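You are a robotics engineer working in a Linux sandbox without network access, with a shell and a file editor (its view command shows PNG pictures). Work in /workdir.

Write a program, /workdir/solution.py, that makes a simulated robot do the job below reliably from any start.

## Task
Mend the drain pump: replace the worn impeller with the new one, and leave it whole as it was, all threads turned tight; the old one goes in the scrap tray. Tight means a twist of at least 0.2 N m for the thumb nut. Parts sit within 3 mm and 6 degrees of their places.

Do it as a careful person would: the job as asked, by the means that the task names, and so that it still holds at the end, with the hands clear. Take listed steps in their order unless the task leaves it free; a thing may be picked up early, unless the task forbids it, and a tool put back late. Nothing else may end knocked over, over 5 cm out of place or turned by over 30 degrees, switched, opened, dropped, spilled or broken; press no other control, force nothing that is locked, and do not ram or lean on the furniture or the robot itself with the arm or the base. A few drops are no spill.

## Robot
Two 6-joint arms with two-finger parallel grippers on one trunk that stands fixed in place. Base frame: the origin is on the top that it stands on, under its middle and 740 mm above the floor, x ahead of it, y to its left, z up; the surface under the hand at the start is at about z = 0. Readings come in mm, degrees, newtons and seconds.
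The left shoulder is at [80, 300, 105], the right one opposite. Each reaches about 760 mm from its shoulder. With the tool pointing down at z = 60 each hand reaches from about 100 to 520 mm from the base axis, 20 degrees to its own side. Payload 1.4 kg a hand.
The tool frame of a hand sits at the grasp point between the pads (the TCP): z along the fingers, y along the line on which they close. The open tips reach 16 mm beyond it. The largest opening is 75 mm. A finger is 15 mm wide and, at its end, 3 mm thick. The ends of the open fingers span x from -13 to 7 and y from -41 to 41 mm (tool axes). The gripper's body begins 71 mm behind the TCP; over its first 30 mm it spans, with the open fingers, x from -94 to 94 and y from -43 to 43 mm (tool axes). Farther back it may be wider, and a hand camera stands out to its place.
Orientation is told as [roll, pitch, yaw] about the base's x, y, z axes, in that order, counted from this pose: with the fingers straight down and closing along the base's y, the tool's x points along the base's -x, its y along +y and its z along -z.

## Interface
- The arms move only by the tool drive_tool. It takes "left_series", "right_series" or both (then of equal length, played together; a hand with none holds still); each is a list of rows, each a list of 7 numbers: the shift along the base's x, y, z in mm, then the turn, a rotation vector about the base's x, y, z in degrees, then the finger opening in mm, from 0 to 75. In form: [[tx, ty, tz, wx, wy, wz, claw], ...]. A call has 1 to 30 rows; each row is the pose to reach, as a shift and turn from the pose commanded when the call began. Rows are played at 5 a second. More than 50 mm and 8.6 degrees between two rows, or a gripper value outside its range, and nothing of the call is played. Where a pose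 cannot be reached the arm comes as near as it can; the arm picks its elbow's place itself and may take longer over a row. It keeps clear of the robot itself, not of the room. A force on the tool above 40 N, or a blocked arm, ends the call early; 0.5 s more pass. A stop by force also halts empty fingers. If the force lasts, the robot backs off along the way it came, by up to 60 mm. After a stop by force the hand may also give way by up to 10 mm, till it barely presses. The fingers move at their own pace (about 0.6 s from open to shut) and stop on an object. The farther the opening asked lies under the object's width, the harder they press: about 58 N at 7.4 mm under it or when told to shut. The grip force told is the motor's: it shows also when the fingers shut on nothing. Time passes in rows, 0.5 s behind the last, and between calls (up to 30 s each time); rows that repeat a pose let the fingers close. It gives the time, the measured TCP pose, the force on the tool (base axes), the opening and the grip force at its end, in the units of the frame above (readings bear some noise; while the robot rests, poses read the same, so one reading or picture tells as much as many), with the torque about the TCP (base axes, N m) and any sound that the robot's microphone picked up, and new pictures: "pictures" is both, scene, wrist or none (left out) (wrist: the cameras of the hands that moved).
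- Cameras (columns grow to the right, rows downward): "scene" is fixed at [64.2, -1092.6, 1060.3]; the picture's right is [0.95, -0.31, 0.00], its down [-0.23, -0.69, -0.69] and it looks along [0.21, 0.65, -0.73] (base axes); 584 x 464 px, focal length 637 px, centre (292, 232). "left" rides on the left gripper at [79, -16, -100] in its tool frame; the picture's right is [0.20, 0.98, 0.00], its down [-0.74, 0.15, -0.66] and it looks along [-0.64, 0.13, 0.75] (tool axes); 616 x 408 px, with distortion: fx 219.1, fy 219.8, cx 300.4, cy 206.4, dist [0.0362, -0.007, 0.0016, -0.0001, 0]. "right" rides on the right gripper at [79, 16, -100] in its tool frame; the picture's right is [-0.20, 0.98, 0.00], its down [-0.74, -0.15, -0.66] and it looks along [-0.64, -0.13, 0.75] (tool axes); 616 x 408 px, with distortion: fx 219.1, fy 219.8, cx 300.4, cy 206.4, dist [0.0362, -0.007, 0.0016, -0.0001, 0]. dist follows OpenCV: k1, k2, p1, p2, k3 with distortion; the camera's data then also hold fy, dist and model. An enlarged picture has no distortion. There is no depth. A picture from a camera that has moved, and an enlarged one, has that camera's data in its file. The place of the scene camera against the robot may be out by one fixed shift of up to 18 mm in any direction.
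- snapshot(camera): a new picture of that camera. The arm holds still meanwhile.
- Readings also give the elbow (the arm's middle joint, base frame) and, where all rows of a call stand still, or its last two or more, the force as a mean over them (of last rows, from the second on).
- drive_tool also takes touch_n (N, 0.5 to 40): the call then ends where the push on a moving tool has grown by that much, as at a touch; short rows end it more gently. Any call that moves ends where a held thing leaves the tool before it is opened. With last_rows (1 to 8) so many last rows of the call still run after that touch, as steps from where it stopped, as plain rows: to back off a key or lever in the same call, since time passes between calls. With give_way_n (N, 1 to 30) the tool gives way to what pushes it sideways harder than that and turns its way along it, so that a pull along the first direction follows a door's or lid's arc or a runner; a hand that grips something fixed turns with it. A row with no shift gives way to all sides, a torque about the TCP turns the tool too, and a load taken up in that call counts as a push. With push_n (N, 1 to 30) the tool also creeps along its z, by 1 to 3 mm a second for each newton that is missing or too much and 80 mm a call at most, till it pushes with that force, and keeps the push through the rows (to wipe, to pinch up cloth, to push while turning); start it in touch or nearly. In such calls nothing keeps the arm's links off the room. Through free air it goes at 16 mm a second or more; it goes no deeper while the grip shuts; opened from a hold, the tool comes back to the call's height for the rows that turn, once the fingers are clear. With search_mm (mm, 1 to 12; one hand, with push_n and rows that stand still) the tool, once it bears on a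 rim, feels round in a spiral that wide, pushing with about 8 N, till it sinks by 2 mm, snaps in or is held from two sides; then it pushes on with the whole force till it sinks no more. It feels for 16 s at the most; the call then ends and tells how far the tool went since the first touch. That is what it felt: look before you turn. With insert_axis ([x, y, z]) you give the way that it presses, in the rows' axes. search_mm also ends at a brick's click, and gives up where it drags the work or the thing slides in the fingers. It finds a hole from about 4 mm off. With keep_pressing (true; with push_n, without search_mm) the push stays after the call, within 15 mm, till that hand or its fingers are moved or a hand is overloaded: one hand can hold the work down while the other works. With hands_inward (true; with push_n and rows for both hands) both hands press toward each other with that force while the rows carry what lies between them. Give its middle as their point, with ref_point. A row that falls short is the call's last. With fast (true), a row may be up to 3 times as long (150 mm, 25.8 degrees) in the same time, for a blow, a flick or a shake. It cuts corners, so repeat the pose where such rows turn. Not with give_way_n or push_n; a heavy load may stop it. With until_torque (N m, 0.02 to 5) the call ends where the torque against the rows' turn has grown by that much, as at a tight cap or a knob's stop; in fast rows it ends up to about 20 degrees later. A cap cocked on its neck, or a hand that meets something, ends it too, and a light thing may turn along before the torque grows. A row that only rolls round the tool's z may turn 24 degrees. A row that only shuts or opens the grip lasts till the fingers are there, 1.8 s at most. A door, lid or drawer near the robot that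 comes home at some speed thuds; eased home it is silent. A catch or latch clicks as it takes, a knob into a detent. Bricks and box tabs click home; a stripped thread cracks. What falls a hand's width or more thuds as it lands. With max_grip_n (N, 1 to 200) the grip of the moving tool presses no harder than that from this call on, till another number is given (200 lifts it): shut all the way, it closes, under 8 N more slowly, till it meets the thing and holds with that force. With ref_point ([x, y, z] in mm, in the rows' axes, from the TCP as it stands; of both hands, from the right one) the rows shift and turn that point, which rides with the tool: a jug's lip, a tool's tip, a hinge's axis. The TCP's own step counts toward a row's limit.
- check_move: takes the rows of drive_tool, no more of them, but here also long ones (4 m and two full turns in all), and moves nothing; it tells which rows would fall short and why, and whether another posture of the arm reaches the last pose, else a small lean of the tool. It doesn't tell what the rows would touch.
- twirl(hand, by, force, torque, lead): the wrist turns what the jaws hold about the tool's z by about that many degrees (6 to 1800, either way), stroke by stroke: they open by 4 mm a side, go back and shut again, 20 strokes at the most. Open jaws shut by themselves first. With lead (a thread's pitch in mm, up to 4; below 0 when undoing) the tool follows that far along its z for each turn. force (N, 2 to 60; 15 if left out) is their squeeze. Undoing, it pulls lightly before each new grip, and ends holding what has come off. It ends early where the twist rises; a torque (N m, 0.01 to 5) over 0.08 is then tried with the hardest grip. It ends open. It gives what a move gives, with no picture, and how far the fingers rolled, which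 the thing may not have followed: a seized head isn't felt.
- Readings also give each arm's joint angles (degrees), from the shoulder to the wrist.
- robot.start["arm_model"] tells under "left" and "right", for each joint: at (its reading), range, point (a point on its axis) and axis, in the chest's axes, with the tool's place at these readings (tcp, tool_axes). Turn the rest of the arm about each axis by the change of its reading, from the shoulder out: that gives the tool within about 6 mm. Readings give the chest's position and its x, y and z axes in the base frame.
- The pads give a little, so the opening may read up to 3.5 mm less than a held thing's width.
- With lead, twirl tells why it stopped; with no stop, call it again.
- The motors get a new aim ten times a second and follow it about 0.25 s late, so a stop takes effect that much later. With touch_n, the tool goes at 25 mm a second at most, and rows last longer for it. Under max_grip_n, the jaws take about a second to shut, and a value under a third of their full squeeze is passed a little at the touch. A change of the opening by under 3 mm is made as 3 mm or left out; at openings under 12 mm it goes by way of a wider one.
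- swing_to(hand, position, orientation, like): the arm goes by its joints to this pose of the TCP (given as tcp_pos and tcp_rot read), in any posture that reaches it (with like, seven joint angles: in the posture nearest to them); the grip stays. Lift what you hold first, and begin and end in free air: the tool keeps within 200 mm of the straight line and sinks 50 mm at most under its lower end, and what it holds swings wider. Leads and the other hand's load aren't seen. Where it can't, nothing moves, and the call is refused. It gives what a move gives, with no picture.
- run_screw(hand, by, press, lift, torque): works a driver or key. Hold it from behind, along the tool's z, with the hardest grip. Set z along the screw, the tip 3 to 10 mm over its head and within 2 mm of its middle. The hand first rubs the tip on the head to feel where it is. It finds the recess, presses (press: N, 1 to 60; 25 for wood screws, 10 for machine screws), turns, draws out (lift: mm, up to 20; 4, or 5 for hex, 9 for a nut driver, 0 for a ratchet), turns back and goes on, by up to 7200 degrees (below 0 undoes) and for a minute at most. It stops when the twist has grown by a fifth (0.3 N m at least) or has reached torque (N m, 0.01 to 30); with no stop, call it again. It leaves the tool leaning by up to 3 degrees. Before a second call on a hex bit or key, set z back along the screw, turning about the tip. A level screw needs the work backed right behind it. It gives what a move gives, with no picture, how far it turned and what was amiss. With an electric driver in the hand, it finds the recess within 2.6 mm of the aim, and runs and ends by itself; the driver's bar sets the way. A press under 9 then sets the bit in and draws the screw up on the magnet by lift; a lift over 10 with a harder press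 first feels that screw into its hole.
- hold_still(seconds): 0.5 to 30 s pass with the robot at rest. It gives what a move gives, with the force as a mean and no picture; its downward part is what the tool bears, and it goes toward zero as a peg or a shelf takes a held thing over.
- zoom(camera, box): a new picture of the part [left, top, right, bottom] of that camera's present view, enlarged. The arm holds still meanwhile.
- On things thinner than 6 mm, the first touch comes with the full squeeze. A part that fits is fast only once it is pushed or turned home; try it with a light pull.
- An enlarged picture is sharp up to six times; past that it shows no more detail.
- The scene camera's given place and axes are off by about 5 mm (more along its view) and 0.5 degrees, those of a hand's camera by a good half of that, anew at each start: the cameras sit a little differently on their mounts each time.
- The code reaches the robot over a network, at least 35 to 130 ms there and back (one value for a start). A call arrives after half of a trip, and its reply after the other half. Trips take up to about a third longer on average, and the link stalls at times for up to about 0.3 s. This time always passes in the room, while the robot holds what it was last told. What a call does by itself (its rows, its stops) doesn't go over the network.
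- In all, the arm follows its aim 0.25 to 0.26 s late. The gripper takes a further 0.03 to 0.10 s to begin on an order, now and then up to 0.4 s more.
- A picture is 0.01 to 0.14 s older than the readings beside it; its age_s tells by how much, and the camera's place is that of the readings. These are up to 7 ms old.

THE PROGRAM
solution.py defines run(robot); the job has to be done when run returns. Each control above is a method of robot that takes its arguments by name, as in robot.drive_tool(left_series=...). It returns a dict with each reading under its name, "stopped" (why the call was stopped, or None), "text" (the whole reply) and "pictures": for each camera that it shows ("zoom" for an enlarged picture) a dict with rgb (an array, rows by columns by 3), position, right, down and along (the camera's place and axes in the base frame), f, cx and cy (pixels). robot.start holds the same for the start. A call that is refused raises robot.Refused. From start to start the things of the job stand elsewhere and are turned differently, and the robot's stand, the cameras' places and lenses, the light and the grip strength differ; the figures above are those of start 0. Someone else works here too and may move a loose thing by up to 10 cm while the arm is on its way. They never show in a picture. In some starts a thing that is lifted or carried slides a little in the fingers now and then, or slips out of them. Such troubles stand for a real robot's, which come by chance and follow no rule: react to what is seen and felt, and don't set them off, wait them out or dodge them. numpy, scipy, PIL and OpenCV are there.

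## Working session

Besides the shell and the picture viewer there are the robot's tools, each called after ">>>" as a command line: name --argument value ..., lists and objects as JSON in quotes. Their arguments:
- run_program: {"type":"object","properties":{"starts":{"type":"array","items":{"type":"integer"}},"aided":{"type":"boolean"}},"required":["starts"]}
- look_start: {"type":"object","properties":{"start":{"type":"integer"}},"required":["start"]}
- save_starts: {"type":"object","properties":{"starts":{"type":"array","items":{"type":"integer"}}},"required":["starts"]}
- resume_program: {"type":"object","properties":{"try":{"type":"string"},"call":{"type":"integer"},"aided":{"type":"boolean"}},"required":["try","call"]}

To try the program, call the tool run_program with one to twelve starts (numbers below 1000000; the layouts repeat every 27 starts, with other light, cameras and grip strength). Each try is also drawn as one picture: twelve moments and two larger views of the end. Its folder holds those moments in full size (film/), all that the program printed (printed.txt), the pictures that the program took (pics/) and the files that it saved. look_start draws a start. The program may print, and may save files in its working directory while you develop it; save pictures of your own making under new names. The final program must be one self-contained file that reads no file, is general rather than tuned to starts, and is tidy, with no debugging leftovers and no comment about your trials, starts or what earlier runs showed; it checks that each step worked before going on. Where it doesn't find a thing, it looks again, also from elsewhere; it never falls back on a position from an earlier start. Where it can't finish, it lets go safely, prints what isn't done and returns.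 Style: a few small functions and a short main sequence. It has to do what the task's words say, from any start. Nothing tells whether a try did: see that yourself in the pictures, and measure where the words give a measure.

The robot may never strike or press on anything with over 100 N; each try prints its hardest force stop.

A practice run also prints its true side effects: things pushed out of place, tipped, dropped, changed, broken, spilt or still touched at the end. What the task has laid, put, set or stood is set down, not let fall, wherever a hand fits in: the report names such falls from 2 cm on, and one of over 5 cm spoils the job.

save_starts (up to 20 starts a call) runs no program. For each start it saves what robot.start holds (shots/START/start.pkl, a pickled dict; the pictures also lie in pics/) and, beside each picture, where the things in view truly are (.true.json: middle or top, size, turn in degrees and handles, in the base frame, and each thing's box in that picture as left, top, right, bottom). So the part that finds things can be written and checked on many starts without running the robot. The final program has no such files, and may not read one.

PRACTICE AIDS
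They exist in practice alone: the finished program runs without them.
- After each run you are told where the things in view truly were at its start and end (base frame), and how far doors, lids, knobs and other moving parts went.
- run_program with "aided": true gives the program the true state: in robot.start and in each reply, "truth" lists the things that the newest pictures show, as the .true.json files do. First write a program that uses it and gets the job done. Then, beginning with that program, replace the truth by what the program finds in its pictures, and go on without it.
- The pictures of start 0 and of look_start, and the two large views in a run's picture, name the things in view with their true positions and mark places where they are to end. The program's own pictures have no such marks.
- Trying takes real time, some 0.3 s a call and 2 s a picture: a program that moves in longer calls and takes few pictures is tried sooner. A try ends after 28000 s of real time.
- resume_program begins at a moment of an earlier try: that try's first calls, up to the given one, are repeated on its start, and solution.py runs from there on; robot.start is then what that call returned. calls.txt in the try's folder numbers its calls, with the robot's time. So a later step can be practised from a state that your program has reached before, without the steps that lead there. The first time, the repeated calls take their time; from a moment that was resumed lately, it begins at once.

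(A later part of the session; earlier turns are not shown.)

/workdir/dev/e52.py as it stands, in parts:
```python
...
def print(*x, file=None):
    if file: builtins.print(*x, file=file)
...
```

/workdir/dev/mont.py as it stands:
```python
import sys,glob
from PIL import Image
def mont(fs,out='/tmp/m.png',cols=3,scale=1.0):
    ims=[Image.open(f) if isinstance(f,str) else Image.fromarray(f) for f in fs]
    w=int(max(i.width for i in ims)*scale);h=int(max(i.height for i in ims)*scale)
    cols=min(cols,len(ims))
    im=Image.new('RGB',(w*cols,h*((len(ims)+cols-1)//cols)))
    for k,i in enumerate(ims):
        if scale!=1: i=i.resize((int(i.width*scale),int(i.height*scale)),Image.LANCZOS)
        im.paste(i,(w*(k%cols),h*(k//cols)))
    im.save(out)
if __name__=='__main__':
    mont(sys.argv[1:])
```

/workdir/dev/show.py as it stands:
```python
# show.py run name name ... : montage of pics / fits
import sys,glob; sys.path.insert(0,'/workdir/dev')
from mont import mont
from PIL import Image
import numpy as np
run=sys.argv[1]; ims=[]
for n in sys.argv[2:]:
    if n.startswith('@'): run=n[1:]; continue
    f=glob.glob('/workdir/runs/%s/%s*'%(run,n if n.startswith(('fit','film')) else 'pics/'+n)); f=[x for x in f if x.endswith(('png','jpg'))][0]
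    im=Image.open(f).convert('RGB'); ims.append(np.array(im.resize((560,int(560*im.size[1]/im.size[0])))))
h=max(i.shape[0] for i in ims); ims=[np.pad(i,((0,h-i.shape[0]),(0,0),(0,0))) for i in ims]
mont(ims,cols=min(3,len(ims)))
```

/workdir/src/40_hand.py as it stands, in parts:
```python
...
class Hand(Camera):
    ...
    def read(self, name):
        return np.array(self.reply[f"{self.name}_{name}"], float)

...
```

View /tmp/m.png

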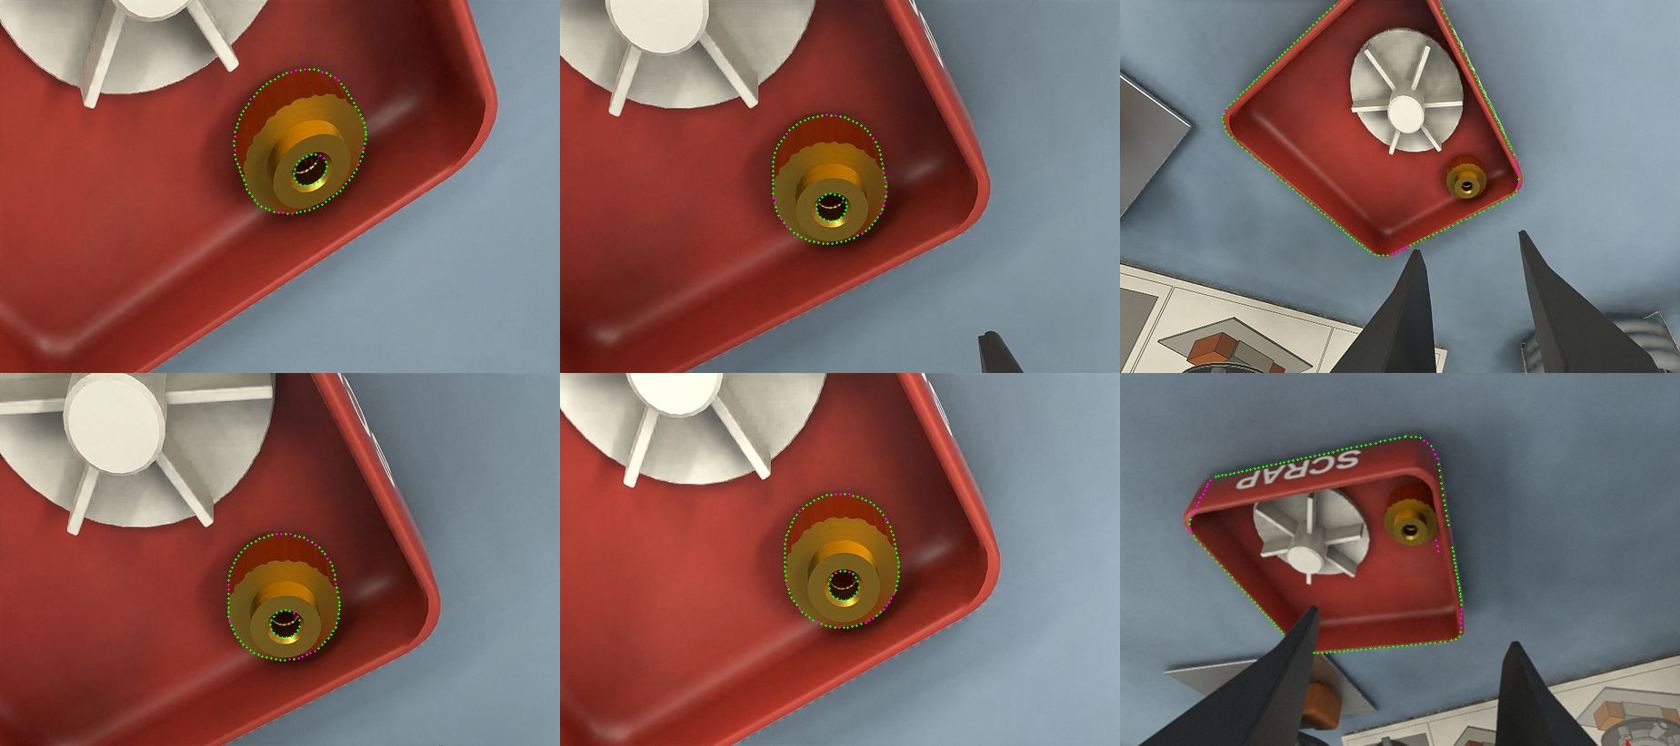

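```bash
cd /workdir && sed -n 1502,1528p runs/053_start5/log.txt | cut -c1-190; echo; sed -n 1325,1386p runs/053_start14/log.txt | cut -c1-190; echo; sed -n 1535,1554p runs/053_start14/log.txt | cut -c1-170
```

```text
STEP fetch thumb nut call 1177 2141
 plan thumb nut 64220.49 left
 tumble 322.8 190.77 right 177.85 rim [ 26.7   7.3 125.6  24.7 118.9 -49.5] [339.4 -96.    9.5] jam 165.51
 travel right level 90 [339.4 -96.   62.5] [ 26.7   2.6 117.6  37.4 118.9 -49.5]
    . 1178 1820.6 r 12 [ 339.9 -102.3   69.7] lag [1.5 0.5 1. ] F [-0.3  0.7  2.1] T [-12   8  -4] gap 41.5 0.0  
   see 297 thumb nut 0.71 [348.1 -94.8  24.7] [-177.8    1.5    1.1] (350, -94, 13, -123, 180)
  miss [  6.8   1.1 -28.5] 6.07 [0. 0. 0. 0. 0. 0.]
    . 1180 1823.1 r 7 [ 346.8 -100.7   41.3] lag [0.3 0.5 0.1] F [2.4 0.2 2.9] T [-8 -1  4] gap 41.5 0.1  
   see 298 thumb nut 0.52 [346.6 -95.6  25.4] [-178.2    1.     6. ] (350, -94, 13, -123, 180)
   see 298 thumb nut 0.6 [352.3 -81.7  20.4] [175.9   4.2   0.8] (350, -94, 13, -123, 180)
  miss [ 3.4 11.3 -4.3] 6.86 [-0.1 -0.4  0.4  0.4 -0.6  0.3]
    . 1182 1826.3 r 8 [348.4 -89.1  38. ] lag [-2.1 -0.4  0.2] F [ 0.8 -1.1  1.9] T [-10   0   1] gap 41.5 0.1  
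   see 299 thumb nut 0.76 [347.3 -93.   24.5] [178.2   2.   -4.1] (350, -94, 13, -123, 180)
  miss [ -2.4 -10.4   3.8] 5.89 [-0.3  3.2 -4.1  2.2 -1.8  0. ]
    . 1184 1829.1 r 8 [345.8 -99.7  42.3] lag [ 0.7 -0.1  0.8] F [1.4 0.4 1.1] T [-7 -3 -1] gap 41.5 0.1  
   see 300 thumb nut 0.78 [347.1 -93.3  24.8] [179.2   1.7  -3.8] (350, -94, 13, -123, 180)
  miss [-0.9  0.1 -0.4] 1.39 [-0.9  2.7 -1.7  0.   0.4  0.1]
    . 1186 1830.8 r 4 [345.9 -98.7  22. ] lag [0.8 0.9 3.9] F [ 0.2 -0.1  6.3] T [-16  -8  -1] gap 41.2 0.2  
   see 301 thumb nut 0.6 [346.4 -95.8  24.6] [-176.7    0.1    0.8] (350, -94, 13, -123, 180)
    . 1188 1837.1 r 1 [348.7 -98.4  21.8] lag [3.6 1.2 3.7] F [-4.  -1.2  3.5] T [-28 -33 -22] gap 27.8 41.8  
    . 1189 1838.4 r 3 [347.6 -98.2  25. ] lag [ 2.5  1.4 -1.3] F [ 0.6 -0.3 -2.8] T [ 11 -19  -6] gap 27.8 41.3  
  lift 3.2
 aside 134.73 114.6 [ 286.9 -492.3   20.9]
 travel right level 180 [ 285. -485.   63.] [-57.8  35.2  85.9  87.1 113.2  36.2]
  !! 1190 1845.9 r 30 [ 319.4 -431.9  185.8] lag [ 35.4  56.4 114.3] F [-0.7 -0.1  1.1] T [-1  0  4] gap 20.9 0.0  heard: thud, thud
  !! 1191 1848.7 r 11 [ 283.7 -490.3   70.9] lag [-0.3 -2.  -0.6] F [-2.1  2.2  0.2] T [7 1 0] gap 20.9 0.1  heard: thud, thud, thud, thud
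  covered 0 11 52

  lift 0.5
    . 901 1496.6 r 1 [ 320.2 -351.6  117.5] lag [ 4.2  0.1 -1.5] F [ 3.6 -0.9  2.2] T [6 8 0] gap 24.8 19.7  
    . 902 1498.8 r 8 [ 321.5 -349.3  115.8] lag [ 0.8 -1.1 -0.6] F [-3.6  2.  -3.7] T [ 7  3 -6] gap 38.2 0.0 True 
   see 261 pump 0.8 [ 358.7 -321.    -2.8] [  -1.7   -2.1 -112. ] (368, -320, 51, -116, 0)
   see 261 thumb nut 0.72 [ 318.8 -353.1   95.8] [  -0.4   -2.8 -142. ] (322, -352, 104, -23, 0)
  stroke 5.99 [-0.6 -0.1  1.3] 0.06 [(368, -320, 51, -116, 0)] (322, -352, 104, -23, 0) 1809
    . 904 1500.5 r 2 [ 319.1 -348.4  116.2] lag [-1.2  0.  -1.1] F [-1.7  2.7  0.5] T [-5  0 -1] gap 25.2 21.3  
    . 905 1502.1 r 5 [ 318.4 -349.4  116.5] lag [ 1.5 -0.5 -3.1] F [ 4.2 -0.8  0.6] T [-7 16 -4] gap 25.2 20.7 True 
    . 906 1503.1 r 2 [ 317.9 -348.8  117.4] lag [ 1.   0.1 -9.2] F [ -5.5   0.2 -12. ] T [-13  -1  -4] gap 25.2 20.3  
  lift 0.9
    . 907 1504.0 r 1 [ 318.4 -349.1  116.8] lag [ 1.5 -0.2 -2.8] F [3.3 0.2 2.1] T [ 4 14 -8] gap 25.2 20.6  
    . 908 1505.8 r 6 [ 321.8 -349.4  117. ] lag [ 1.5 -1.  -0.3] F [-3.1  1.7 -1.8] T [ 3  2 -6] gap 38.2 0.0 True 
   see 262 pump 0.78 [ 358.7 -320.8   -3. ] [  -1.7   -2.2 -111.9] (368, -320, 51, -116, 0)
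   see 262 thumb nut 0.78 [ 318.8 -352.9   95.9] [  -0.4   -2.8 -142. ] (321, -352, 104, 37, 0)
  stroke 6.18 [-1.   0.2  0.1] 0.06 [(368, -320, 51, -116, 0)] (321, -352, 104, 37, 0) 1818
    . 910 1507.4 r 2 [ 319.7 -347.9  117.1] lag [-0.2  0.3 -0.3] F [ 5.3 -0.2  1.6] T [ 8  8 -7] gap 25.2 20.8  
    . 911 1509.0 r 5 [ 318.7 -349.5  117.8] lag [ 2.2 -0.8 -1.9] F [ 3.2 -0.9 -0.1] T [-9 11 -5] gap 25.2 20.8 True 
    . 912 1510.0 r 2 [ 317.7 -349.5  118. ] lag [ 1.2 -0.8 -8.6] F [ -2.9   0.4 -10.3] T [-17  -3  -7] gap 25.2 21.1  
  lift 0.2
    . 913 1510.9 r 1 [ 318.4 -349.9  117.8] lag [ 1.9 -1.2 -1.9] F [ 6.2 -1.1  2.3] T [ -9  13 -14] gap 25.2 20.8  
    . 914 1512.7 r 6 [ 322.8 -349.2  116.9] lag [ 2.9 -1.  -0.5] F [ 3.4 -1.2  2.3] T [  5   5 -10] gap 38.2 0.1 True 
   see 263 pump 0.81 [ 359.1 -321.1   -2.8] [  -1.5   -2.2 -111.9] (368, -320, 51, -116, 0)
   see 263 thumb nut 0.84 [ 319.  -353.3   96.1] [  -0.2   -2.7 -141.8] (322, -352, 105, 98, 0)
  stroke 6.33 [-1.8 -0.3  0.5] 0.1 [(368, -320, 51, -116, 0)] (322, -352, 105, 98, 0) 1828
    . 916 1514.4 r 2 [ 319.5 -348.5  117. ] lag [ 0.2  0.  -0.7] F [4.7 0.1 2.3] T [ 6 18  0] gap 25.2 20.9  
    . 917 1516.0 r 5 [ 318.4 -349.7  117.4] lag [ 2.5 -0.7 -2.6] F [ 4.4 -1.1  1.5] T [ -1  12 -10] gap 25.2 20.5 True 
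    . 918 1517.0 r 2 [ 317.5 -348.8  118. ] lag [ 1.6  0.2 -9. ] F [-0.6 -0.8 -7.4] T [ -7  -5 -11] gap 25.2 20.6  
  lift 0.6
    . 919 1517.8 r 1 [ 318.1 -349.2  117.5] lag [ 2.2 -0.2 -2.5] F [ 5.9 -0.1  2.8] T [  0  13 -10] gap 25.2 21.1  
    . 920 1519.6 r 6 [ 320.3 -349.   117.3] lag [ 1.  -0.5 -0.4] F [-2.2  0.4 -0.7] T [10  1 -3] gap 38.2 0.0 True 
   see 264 pump 0.8 [ 358.5 -320.5   -3. ] [  -1.6   -2.2 -112. ] (368, -320, 51, -116, 0)
   see 264 thumb nut 0.76 [ 318.5 -352.7   96.1] [  -0.3   -2.8 -142. ] (321, -352, 105, 158, 0)
  stroke 6.64 [0.3 0.2 0.2] 0.03 [(368, -320, 51, -116, 0)] (321, -352, 105, 158, 0) 1837
    . 922 1521.3 r 2 [ 318.8 -347.7  117.7] lag [-0.4  0.3 -0.2] F [-1.7 -0.9  0.4] T [ 2 -4  3] gap 25.2 20.3  
    . 923 1522.9 r 5 [ 318.5 -349.8  118. ] lag [ 2.7 -1.3 -2.2] F [ 1.7  0.3 -0.6] T [-10  16 -12] gap 25.2 20.8 True 
    . 924 1523.9 r 2 [ 317.7 -349.1  118.5] lag [ 1.9 -0.6 -8.6] F [-4.   0.5 -8.3] T [-11 -11  -5] gap 25.2 20.5  
  lift 0.5
    . 925 1524.7 r 1 [ 318.2 -349.3  118.3] lag [ 2.4 -0.8 -1.9] F [ 5.  -1.7  1.3] T [  0  13 -11] gap 25.2 20.4  
    . 926 1526.5 r 6 [ 321.3 -349.1  117.7] lag [ 2.1 -1.1 -0.2] F [ 1.2 -0.5  0.6] T [ 5  5 -9] gap 38.2 0.1 True 
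   see 265 pump 0.8 [ 358.3 -320.6   -2.6] [  -1.6   -2.2 -112. ] (368, -320, 51, -116, 0)
   see 265 thumb nut 0.73 [ 318.3 -352.7   96.8] [  -0.3   -2.7 -142. ] (321, -352, 105, -142, 0)
  stroke 6.84 [-0.9  0.3  0.4] 0.09 [(368, -320, 51, -116, 0)] (321, -352, 105, -142, 0) 1847
    . 928 1528.2 r 2 [ 319.  -348.7  119. ] lag [ 0.3 -0.8  0.6] F [3.1 0.1 2. ] T [-3 15 -5] gap 25.2 20.3  
    . 929 1529.8 r 5 [ 317.9 -349.3  119.7] lag [ 2.6 -0.9 -1. ] F [ 5.1 -1.4  2.4] T [-5  6 -7] gap 25.2 20.2 True 
    . 930 1530.8 r 2 [ 315.8 -348.6  127. ] lag [ 0.5 -0.2 -0.6] F [-1.3 -0.6 -4.3] T [-11  -6   0] gap 25.2 20.1  
  lift 7.3
    . 931 1532.5 r 5 [ 316.2 -348.4  143.2] lag [ 0.9  0.  -1.4] F [-2.7 -0.4 -3.4] T [-7 -2 -2] gap 25.2 21.1  
    . 932 1533.5 r 1 [ 316.2 -348.   143.6] lag [ 0.9  0.4 -1. ] F [-3.3 -1.2 -2.6] T [-4 -4 -2] gap 24.8 51.3  
 travel right level 160 [ 305.9 -109.7   90. ] [ 37.7   3.5 106.4  55.1  90.   -0. ]
    . 933 1537.8 r 18 [ 302.6 -111.1   97.4] lag [ 0.1  1.3 -0.8] F [1.7 0.8 0.4] T [-6  7 -1] gap 24.8 51.0  
    . 934 1539.0 r 2 [ 302.4 -111.3   96.7] lag [-0.1  1.1 -1.5] F [0.3 0.1 2. ] T [-4 -2 -2] gap 44.6 0.0  
    . 935 1542.4 r 1 [ 302.2 -111.3   96.5] lag [-0.3  1.1 -1.7] F [ 0.8 -0.6  0.9] T [-1  1 -2] gap 44.6 0.0  
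    . 936 1543.2 r 0 [ 302.8 -112.4   97. ] lag [ 0.3 -0.  -1.2] F [ 0.   0.1 -0.5] T [ 2 -5 -3] gap 44.6 0.0 sync 
STEP DROP tray call 936
   candidate [330. -70.   0.] 0.61
   spot 266 thumb nut 0.78 [335.5 -66.4  18.4] [179.    0.   -0.1] (334, -66, 9, -82, 180)
   candidate [335. -70.   0.] 1.0
 close-up [335. -70.   0.] 10.0
 travel right level 90 [335. -70. 100.] [39.9 18.6 85.7 65.7 90.   0. ]
    . 940 1546.2 r 7 [330.7 -71.8 109.1] lag [-1.6  0.5  0.6] F [-3.  -2.8 -1.6] T [ 2 -2  0] gap 44.6 0.0  
   candidate [335. -70.   0.] 0.67
   spot 267 thumb nut 0.82 [335.9 -67.9  20.1] [-180.   -3.    0.] (334, -66, 9, -82, 180)

TROUBLE the left arm stopped (out of reach)
    . 1041 1659.8 l 1 [185.7   9.7 158.4] lag [0. 0. 0.] F [ 0.7 -0.7 -1.7] T [-5  3 -4] gap 74.9 0.1  
  !! 1042 1660.6 l 1 [185.7   9.7 158.5] lag [  0.3  -0.8 -44.7] F [ 0.2  0.1 -1.8] T [-2  6 -3] gap 74.9 0.1 True left hand out of reach, approached as far as the arm ca
    . 1043 1661.4 l 0 [185.9   9.8 158. ] lag [ 0.2  0.1 -0.5] F [-0.1  0.9  0.4] T [-2 -2  1] gap 74.9 0.0 sync 
STEP fetch thumb nut call 1043 1981
 plan thumb nut 12.06 right
 travel left level 210 [270.  296.7 200. ] [ -0.9 -15.1  97.6  82.6  90.    0. ]
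  !! 1044 1663.1 l 28 [185.7  10.4 159.6] lag [ -80.  -286.4  -48.6] F [ 0.   0.  -2.7] T [-3  1  1] gap 74.9 0.0  left hand out of reach, approached as far as the arm ca
TROUBLE the left arm stopped (out of reach)
    . 1045 1663.9 l 1 [185.7  10.4 159.6] lag [0. 0. 0.] F [ 0.2 -0.3 -2.3] T [-2  5  1] gap 74.9 0.0  
  !! 1046 1664.7 l 1 [185.7  10.3 159.7] lag [  0.4  -0.2 -44.5] F [ 0.4 -0.2 -1. ] T [ 0  3 -1] gap 74.9 0.2 True left hand out of reach, approached as far as the arm ca
    . 1047 1665.5 l 0 [185.9  10.5 159.3] lag [ 0.2  0.2 -0.4] F [-0.7 -0.6  1.1] T [-1  4  4] gap 74.9 0.0 sync 
STEP fetch thumb nut call 1047 1984
 plan thumb nut 12.06 right
 travel left level 210 [270.  296.7 200. ] [ -0.9 -15.1  97.6  82.6  90.    0. ]
  !! 1048 1667.3 l 28 [185.4  10.8 160.7] lag [ -80.3 -286.   -47.5] F [ 0.7 -4.8 -0.4] T [ 7 15  3] gap 74.9 0.0  left hand out of reach, approached as far as the arm ca
TROUBLE the left arm stopped (out of reach)
    . 1049 1668.1 l 1 [185.5  10.9 160.8] lag [0.1 0.1 0.1] F [ 0.2 -2.9 -0.6] T [ 3  4 -2] gap 74.9 0.0  
  !! 1050 1668.9 l 1 [184.4  10.9 193.5] lag [ -0.6  -0.8 -11.9] F [ 0.8  1.  -2.3] T [-4  7 -3] gap 74.9 0.0 True left hand out of reach, approached as far as the arm ca
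    . 1051 1669.8 l 0 [184.7  10.8 193. ] lag [ 0.3 -0.1 -0.5] F [ 0.  -0.4  1.6] T [3 5 1] gap 74.9 0.1 sync 
```

```bash
cd /workdir && sed -n 1386,1535p runs/053_start14/log.txt | grep -v 'candidate\|  spot' | cut -c1-175 | tail -62; grep -m1 'meet the other' runs/053_start14/log.txt
```

```text
    . 1002 1618.4 l 7 [291.4  84.4  47.1] lag [-0.2  0.5 -0.7] F [ 1.8 -1.8  0.6] T [-1  8  6] gap 41.4 0.0  
   see 286 thumb nut 0.79 [283.2  67.2  19.7] [-92.4  56.8 -28. ] (286, 92, 13, 156, 90)
  miss [0.2 0.2 1.7] 0.69 [-0.6  0.4 -1.9  2.2  2.2  0.8]
    . 1004 1620.0 l 4 [292.1  83.9  27.1] lag [ 0.5 -0.   0.6] F [-1.7 -0.8  1.1] T [1 9 6] gap 41.4 0.1  
   see 287 thumb nut 0.74 [281.6  68.1  19.1] [-93.6  62.2 -29.2] (286, 92, 13, 156, 90)
    . 1006 1622.1 l 1 [290.7  84.8  24.5] lag [-0.9  0.9 -2. ] F [-0.3 -0.6  0.2] T [-3  4 -1] gap 25.2 31.0  
    . 1007 1623.1 l 2 [291.3  85.2  31.1] lag [-0.3  1.3 -3.1] F [-1.6  0.4 -2.8] T [-7  0  1] gap 25.2 31.0  
  lift 6.6
 aside 28.57 22.3 [185.3   7.3   1.8]
 travel left level 90 [190.  10.  63.] [-86.2  34.   87.3  82.  118.3  47.9]
    . 1008 1627.6 l 18 [186.1   7.6  70.8] lag [-1.1 -0.  -0.7] F [0.4 0.5 1.4] T [ 7 -2  2] gap 25.2 31.1  
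  covered 0 7 56
   see 288 thumb nut 0.85 [185.1   8.   51.1] [-8.4 20.6 15.3] (204, 25, 61, 70, 19)
    . 1011 1630.2 l 7 [184.7   7.4  36.5] lag [-1.2 -0.1 -1. ] F [-0.2 -2.9  0.9] T [4 4 5] gap 25.2 31.1  
    . 1012 1631.0 l 1 [185.5   7.4  35. ] lag [-0.4 -0.1  0.5] F [-1.1  0.4  0.9] T [1 8 5] gap 25.2 30.8  
    . 1013 1631.8 l 1 [185.4   7.   31.7] lag [-0.5 -0.5  0.2] F [-0.4 -0.6  1.3] T [0 5 2] gap 25.2 30.9  
    . 1014 1632.6 l 1 [185.4   6.4  28.7] lag [-0.5 -1.1  0.2] F [-0.7  0.3  1.1] T [6 7 8] gap 25.2 31.3  
    . 1015 1633.4 l 1 [185.7   6.4  25.9] lag [-0.2 -1.1  0.4] F [-1.2 -3.   1. ] T [ 5  9 12] gap 25.2 31.2  
    . 1016 1634.3 l 1 [185.6   6.9  23. ] lag [-0.3 -0.6  0.5] F [-0.6 -0.7  1.3] T [7 5 8] gap 25.2 30.5  
    . 1017 1635.1 l 1 [185.7   6.3  21.3] lag [-0.2 -1.2  1.8] F [-1.8  0.   3. ] T [-5 14  5] gap 25.2 30.8  
    . 1018 1636.0 l 1 [186.7   7.   20.6] lag [ 0.8 -0.5  4.1] F [-0.8 -0.2  2.7] T [3 9 6] gap 25.2 31.1  
    . 1019 1636.8 l 1 [187.5   7.7  20.6] lag [1.6 0.2 7.1] F [-0.4  2.9  4. ] T [-4  8  4] gap 25.2 31.7  
    . 1020 1637.6 l 1 [188.2   7.3  21.4] lag [ 2.3 -0.2  1.8] F [ 0.2  2.8 -2. ] T [-9  1  2] gap 25.2 30.9  
    . 1021 1638.6 l 1 [188.3   6.3  21.7] lag [ 2.4 -1.2  2.1] F [-0.4  0.9 -1.6] T [-7  5  0] gap 41.0 0.1  
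    . 1022 1640.0 l 4 [188.9   6.6  48.7] lag [ 3.  -0.9 -0.9] F [ 0.2 -0.3 -2.7] T [-8  3  2] gap 41.0 0.1  
   see 289 thumb nut 0.89 [182.4   4.9   0.3] [-2.8  3.5 11.2] (201, 23, 9, 62, 0)
 plan thumb nut 12.06 right
 travel left level 210 [270.  296.7 200. ] [ -0.9 -15.1  97.6  82.6  90.    0. ]
  !! 1024 1642.5 l 30 [185.7   7.7 152.3] lag [ -80.  -289.1  -55.9] F [ 0.9  0.3 -1.8] T [ 0  5 -2] gap 41.0 0.0  left hand out of reach, approached as far as the arm can: ro
TROUBLE the left arm stopped (out of reach)
    . 1025 1643.5 l 1 [185.8   7.8 152.5] lag [0.1 0.1 0.2] F [ 0.4 -0.1 -2. ] T [-5  3 -1] gap 53.3 0.1  
  !! 1026 1644.3 l 1 [185.8   7.8 152.6] lag [  0.4  -0.6 -44.5] F [ 0.7 -0.4 -2.4] T [-2  2  1] gap 53.3 0.0 True left hand out of reach, approached as far as the arm can: ro
    . 1027 1645.2 l 0 [186.    7.9 152.2] lag [ 0.2  0.1 -0.4] F [ 0.1 -0.9  0.2] T [2 3 1] gap 53.3 0.0 sync 
STEP fetch thumb nut call 1027 1969
 plan thumb nut 12.06 right
 travel left level 210 [270.  296.7 200. ] [ -0.9 -15.1  97.6  82.6  90.    0. ]
  !! 1028 1646.7 l 28 [185.9   8.1 152.7] lag [ -79.8 -288.7  -55.5] F [-0.3 -0.4 -1.8] T [-4  3 -1] gap 53.3 0.0  left hand out of reach, approached as far as the arm can: ro
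TROUBLE the left arm stopped (out of reach)
    . 1029 1647.8 l 1 [185.8   8.  152.7] lag [-0.1 -0.1  0. ] F [ 0.2 -0.8 -1.2] T [ 0  4 -3] gap 65.2 0.0  
  !! 1030 1648.6 l 1 [185.8   8.  152.8] lag [  0.2  -0.5 -44.7] F [ 0.6 -0.5 -1.4] T [-4  4  0] gap 65.2 0.0 True left hand out of reach, approached as far as the arm can: ro
    . 1031 1649.4 l 0 [186.2   8.2 152.4] lag [ 0.4  0.2 -0.4] F [ 0.1 -1.1  0.7] T [4 0 1] gap 65.2 0.0 sync 
STEP fetch thumb nut call 1031 1972
 plan thumb nut 12.06 right
 travel left level 210 [270.  296.7 200. ] [ -0.9 -15.1  97.6  82.6  90.    0. ]
  !! 1032 1651.0 l 28 [185.7   8.5 153. ] lag [ -80.  -288.3  -55.2] F [ 0.6  0.6 -2.8] T [-3  4 -3] gap 65.2 0.0  left hand out of reach, approached as far as the arm can: ro
TROUBLE the left arm stopped (out of reach)
    . 1033 1651.8 l 1 [185.5   8.7 153.6] lag [-0.2  0.2  0.6] F [-0.3 -0.4 -1.4] T [-1  5 -1] gap 74.9 0.0  
  !! 1034 1652.6 l 1 [185.5   8.7 153.6] lag [  0.1   0.3 -44. ] F [-0.1 -0.2 -0.6] T [-2  4  0] gap 74.9 0.0 True left hand out of reach, approached as far as the arm can: ro
    . 1035 1653.4 l 0 [185.6   8.8 153.2] lag [ 0.1  0.1 -0.4] F [-0.3  0.4 -0.3] T [-2  1 -1] gap 74.9 0.0 sync 
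STEP fetch thumb nut call 1035 1975
 plan thumb nut 12.06 right
 travel left level 210 [270.  296.7 200. ] [ -0.9 -15.1  97.6  82.6  90.    0. ]
  !! 1036 1655.0 l 28 [185.8   9.1 154.9] lag [ -79.9 -287.7  -53.3] F [-0.1 -0.1 -1.8] T [-5  2  1] gap 74.9 0.0  left hand out of reach, approached as far as the arm can: ro
TROUBLE the left arm stopped (out of reach)
    . 1037 1655.8 l 1 [185.8   9.  155. ] lag [ 0.  -0.1  0.1] F [ 0.1 -1.1 -1.7] T [-2  8  1] gap 74.9 0.0  
  !! 1038 1656.6 l 1 [185.8   9.  155.1] lag [  0.3   0.1 -44.4] F [ 0.1 -0.1 -2.2] T [-3  2  2] gap 74.9 0.1 True left hand out of reach, approached as far as the arm can: ro
    . 1039 1657.4 l 0 [186.    9.1 154.6] lag [ 0.2  0.1 -0.5] F [-0.1 -1.   1.5] T [2 1 2] gap 74.9 0.0 sync 
STEP fetch thumb nut call 1039 1978
 plan thumb nut 12.06 right
 travel left level 210 [270.  296.7 200. ] [ -0.9 -15.1  97.6  82.6  90.    0. ]
  !! 1040 1659.0 l 28 [185.7   9.7 158.4] lag [ -80.  -287.1  -49.8] F [ 0.5  0.6 -3.5] T [-4  5 -2] gap 74.9 0.1  left hand out of reach, approached as far as the arm can: ro
TROUBLE the left arm stopped (out of reach)
  !! 1024 1642.5 l 30 [185.7   7.7 152.3] lag [ -80.  -289.1  -55.9] F [ 0.9  0.3 -1.8] T [ 0  5 -2] gap 41.0 0.0  left hand out of reach, approached as far as the arm can: row 4 (row 4: the arm would meet the other arm; short by 32.0 mm and 5.0 degrees)
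```

```bash
cd /workdir && python3 - <<'E'
import glob,re,collections
import numpy as np
G=collections.defaultdict(list)
for f in glob.glob('runs/0[45]*_start*/log.txt'):
    L=open(f).read().split('\n'); name=None
    for i,l in enumerate(L):
        m=re.match(r'   see \d+ ([a-z ]+) ',l)
        if m: name=m[1]
        if l.startswith('  lift') and 'gap' in L[i-2] and L[i-3].startswith('   see'):
            G[name].append(float(L[i-2].split('gap')[1].split()[0]))
for k,v in G.items(): print(k,len(v),sorted(collections.Counter(np.round(np.array(v)*2)/2).items()))
E
```

```text
cover 91 [(np.float64(30.5), 51), (np.float64(31.0), 10), (np.float64(31.5), 30)]
worn impeller 45 [(np.float64(16.5), 1), (np.float64(17.0), 38), (np.float64(17.5), 6)]
new impeller 52 [(np.float64(16.5), 4), (np.float64(17.0), 32), (np.float64(17.5), 16)]
thumb nut 208 [(np.float64(17.5), 2), (np.float64(18.0), 1), (np.float64(23.0), 1), (np.float64(24.5), 60), (np.float64(25.0), 142), (np.float64(28.0), 2)]
```

```bash
cd /workdir && grep -nE '^(STEP|TROUBLE)' runs/053_start19/log.txt | cut -c1-90 | tail -32 | head -24; grep -n 'pump 0' runs/053_start19/log.txt | tail -1 | cut -c1-150; grep -nE '\(500, -22|\(499, -2[12]' runs/053_start19/log.txt | cut -c1-150 | head -12; echo; grep -n 'pump 0' runs/053_start5/log.txt | tail -1 | cut -c1-150;  grep -nE '\(560, -387' runs/053_start5/log.txt | cut -c1-150 | head -12
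```

```text
35:STEP study cover call 33 125
41:STEP scrap new impeller call 36 131
77:STEP unscrew thumb nut call 63 173
248:STEP DROP pump call 162
292:TROUBLE the thumb nut is not to be found
339:TROUBLE the thumb nut is not to be found
384:TROUBLE the thumb nut is not to be found
433:TROUBLE the thumb nut is not to be found
482:TROUBLE the thumb nut is not to be found
525:TROUBLE the thumb nut is not to be found
576:TROUBLE the thumb nut is not to be found
619:TROUBLE the thumb nut is not to be found
655:TROUBLE the thumb nut is not to be found
715:TROUBLE the thumb nut is not to be found
762:TROUBLE the thumb nut is not to be found
813:TROUBLE the thumb nut is not to be found
862:TROUBLE the thumb nut is not to be found
915:TROUBLE the thumb nut is not to be found
916:STEP FAILED the thumb nut is not to be found
920:STEP unscrew thumb nut call 779 1616
1023:STEP DROP open call 837
1033:STEP fetch thumb nut call 844 1805
1073:TROUBLE the thumb nut is not where it should be
1086:STEP fetch thumb nut call 882 1851
1009:   see 187 pump 0.85 [ 333.6 -148.3    0.6] [  -2.7   -1.3 -148.2] (339, -148, 51, -151, 0)

1147:   see 219 pump 0.95 [ 454.5 -316.9    1. ] [  -0.5    0.4 -106.2] (453, -318, 51, -106, 0)
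1151:   spot 220 thumb nut 0.57 [ 569.4 -393.1    4.4] [179.   17.2 175.6] (560, -387, 12, -93, 47)
1177:   spot 226 thumb nut 0.52 [ 476.2 -536.8    4.9] [ 3.7  1.1 -0.2] (560, -387, 12, -93, 47)
1337:   spot 259 thumb nut 0.46 [ 565.3 -404.6   10.5] [-103.4   85.1 -160.3] (560, -387, 12, -93, 47)
1409:   spot 275 thumb nut 0.22 [ 529.1 -408.6   17.1] [179.   89.7  61.2] (560, -387, 12, -93, 47)
1443:   spot 282 thumb nut 0.37 [ 545.2 -375.6   30.7] [179.8  18.7 -90. ] (560, -387, 12, -93, 47)
1449:   spot 283 thumb nut 0.38 [ 573.3 -760.9   14.7] [178.   -1.3   5.3] (560, -387, 12, -93, 47)
1453:   spot 285 thumb nut 0.32 [ 500.8 -572.3   43.2] [-0.4 88.6 30.5] (560, -387, 12, -93, 47)
1564:   spot 304 thumb nut 0.39 [ 496.4 -394.6   39. ] [-10.9  89.8 139.7] (560, -387, 12, -93, 47)
1600:   spot 307 thumb nut 0.23 [ -7.7 358.7  30.1] [-179.4   19.2   89.8] (560, -387, 12, -93, 47)
1730:   spot 316 thumb nut 0.16 [-11.3 356.7  32.7] [179.7  17.7  45.2] (560, -387, 12, -93, 47)
1764:   spot 319 thumb nut 0.18 [-10.5 357.6  32.5] [179.1  17.5  45.5] (560, -387, 12, -93, 47)
1806:   spot 322 thumb nut 0.54 [ 501.4 -599.4    3. ] [-178.7   -3.3    5. ] (560, -387, 12, -93, 47)
```

```bash
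cd /workdir && sed -n 248,292p runs/053_start19/log.txt | grep -v '    \.' | cut -c1-150; grep -n 'snapshot' runs/053_start19/calls.txt | sed -n 6,16p | cut -c1-100; ls runs/053_start19/pics | awk -F_ '$1>160 && $1<215' | tr '\n' ' '; python3 dev/show.py 053_start5 fit220 fit259 fit282
```

```text
STEP DROP pump call 162
   see 48 pump 0.89 [ 342.3 -148.7   -0.3] [  -1.5   -1.4 -149.4] (342, -149, 51, -152, 0)
   see 48 thumb nut 0.04 [ 373.9 -197.7   91. ] [ -1.4   1.5 -59.4] (346, -116, 101, -74, 0)
   see 48 thumb nut 0.03 [ 373.9 -197.9   92.3] [ -1.4   1.5 -59.4] (346, -116, 101, -74, 0)
   candidate [435. -80.   0.] 0.64
   spot 49 thumb nut 0.24 [432.1 -71.6  15.6] [179.   89.4 120.2] (372, -102, 99, -152, 0)
 travel right level 210 [ 263.8 -249.2  200. ] [ 14.  -15.1  97.6  82.6  90.   -0. ]
   candidate [435. -15.   0.] 0.36
   spot 50 thumb nut 0.32 [430.  -10.6   9.5] [-103.    84.8 -164.1] (372, -102, 99, -152, 0)
   candidate [310. -90.   0.] 0.31
   spot 51 thumb nut 0.16 [319.1 -86.   18.9] [-179.3   89.7  -27.7] (346, -116, 101, -74, 0)
 travel right level 210 [ 257.3 -228.2  200. ] [ 20.  -15.1  97.6  82.6  90.   -0. ]
   candidate [445. -25.   0.] 0.34
   spot 52 thumb nut 0.38 [407.5 -56.6  36.2] [-179.4   -0.1    0.1] (372, -102, 99, -152, 0)
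 travel right level 90 [ 195.  -139.1  200. ] [ 50.  -15.1  97.6  82.6  90.    0. ]
 travel right level 210 [ 263.8 -249.2  200. ] [ 14.  -15.1  97.6  82.6  90.   -0. ]
 travel left level 90 [270.  296.8 200. ] [ -0.9 -15.1  97.6  82.6  90.    0. ]
 travel left level 90 [257.3 228.2 200. ] [-20.  -15.1  97.6  82.6  90.    0. ]
   candidate [ 495. -245.    0.] 0.42
   spot 53 thumb nut 0.47 [ 448.7 -200.    55.2] [179.5  19.2 129.5] (372, -102, 99, -152, 0)
 travel left level 90 [195.  139.1 200. ] [-50.  -15.1  97.6  82.6  90.   -0. ]
   candidate [ 500. -225.    0.] 0.39
   spot 54 thumb nut 0.0 [ 500. -225.    0.] [0. 0. 0.] (372, -102, 99, -152, 0)
 travel left level 90 [270.  296.8 200. ] [ -0.9 -15.1  97.6  82.6  90.    0. ]
   candidate [ 215. -210.    0.] 0.55
   spot 55 thumb nut 0.83 [ 296.1 -138.2   99.3] [ 0.7 -1.2  0.6] (286, -147, 99, -152, 0)
   candidate [ 495. -245.    0.] 0.47
 close-up [ 495. -245.    0.] inf
   candidate [445. -25.   0.] 0.38
 close-up [445. -25.   0.] 10.0
 travel left level 90 [445. -25. 100.] [-40.2  39.1  56.9  58.9  90.    0. ]
TROUBLE the thumb nut is not to be found
25:25 52.5 s snapshot
28:28 55.0 s snapshot
29:29 55.1 s snapshot
32:32 59.5 s snapshot
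33:33 59.6 s snapshot
165:165 283.9 s snapshot
167:167 284.8 s snapshot
169:169 288.3 s snapshot
172:172 290.8 s snapshot
174:174 293.1 s snapshot
176:176 294.9 s snapshot
166_zoom.json 166_zoom.png 173_zoom.json 173_zoom.png 180_zoom.json 180_zoom.png 192_zoom.json 192_zoom.png 193_right.json 193_right.png 194_zoom.json 194_zoom.png 195_scene.json 195_scene.png 197_right.json 197_right.png 198_zoom.json 198_zoom.png 199_zoom.json 199_zoom.png 200_scene.json 200_scene.png 202_right.json 202_right.png 203_zoom.json 203_zoom.png 204_scene.json 204_scene.png 206_right.json 206_right.png 207_scene.json 207_scene.png 212_left.json 212_left.png 213_scene.json 213_scene.png 
```

View /tmp/m.png

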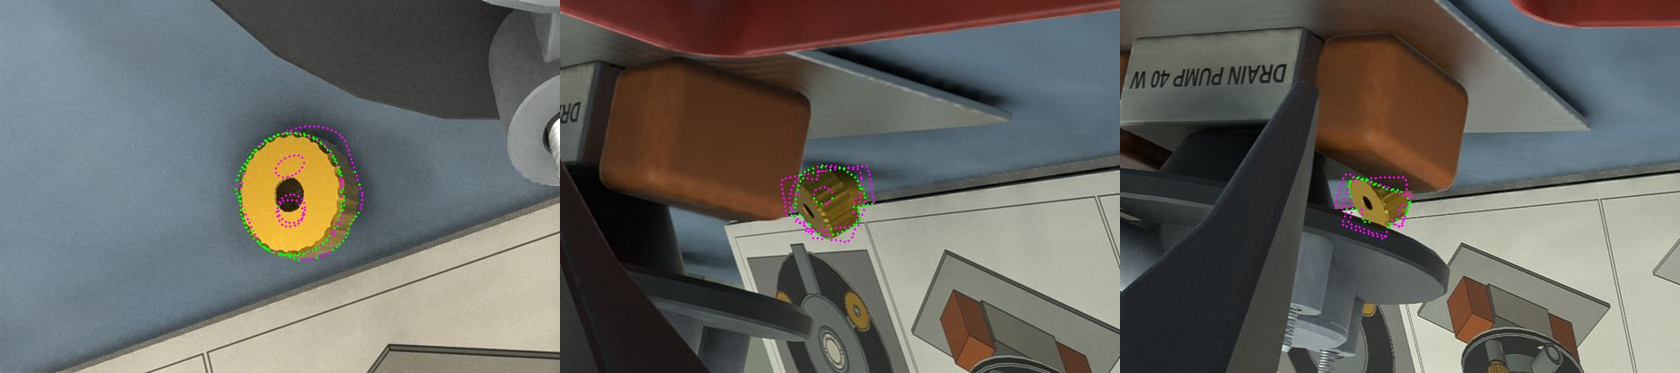

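```bash
cd /workdir && python3 - <<'E'
import glob,re,collections
C=collections.defaultdict(set)
for f in glob.glob('runs/0*_start*/log.txt'):
    for m in re.finditer(r'(?:see|spot) \d+ thumb nut .*\((-?\d+), (-?\d+), (-?\d+), -?\d+, (-?\d+)\)',open(f).read()):
        x,y,z,t=map(int,m.groups())
        if z<22 and t>8: C[t//5*5].add((f.split('/')[1],x//30,y//30,z))
for t in sorted(C): print(t,len(C[t]),sorted({(a,z) for a,_,_,z in C[t]})[:9])
E
python3 dev/show.py 053_start19 195_scene 193_right 212_left fit050 fit052 fit053; ls runs/053_start19/pics | awk -F_ '$1>160 && $1<196' | tr '\n' ' '
```

```text
45 2 [('053_start14', 12), ('053_start5', 12)]
90 52 [('028_start5', 13), ('031_start13', 13), ('031_start2', 13), ('031_start24', 13), ('031_start32', 13), ('033_start68', 13), ('033_start76', 13), ('040_start144', 13), ('041_start140', 13)]
155 1 [('040_start140', 13)]
160 3 [('031_start32', 12), ('040_start140', 12), ('040_start140', 13)]
180 24 [('031_start13', 9), ('031_start24', 9), ('033_start76', 9), ('041_start140', 9), ('041_start140', 15), ('041_start147', 9), ('042_start168', 9), ('042_start173', 9), ('047_start2009', 9)]
166_zoom.json 166_zoom.png 173_zoom.json 173_zoom.png 180_zoom.json 180_zoom.png 192_zoom.json 192_zoom.png 193_right.json 193_right.png 194_zoom.json 194_zoom.png 195_scene.json 195_scene.png 
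```

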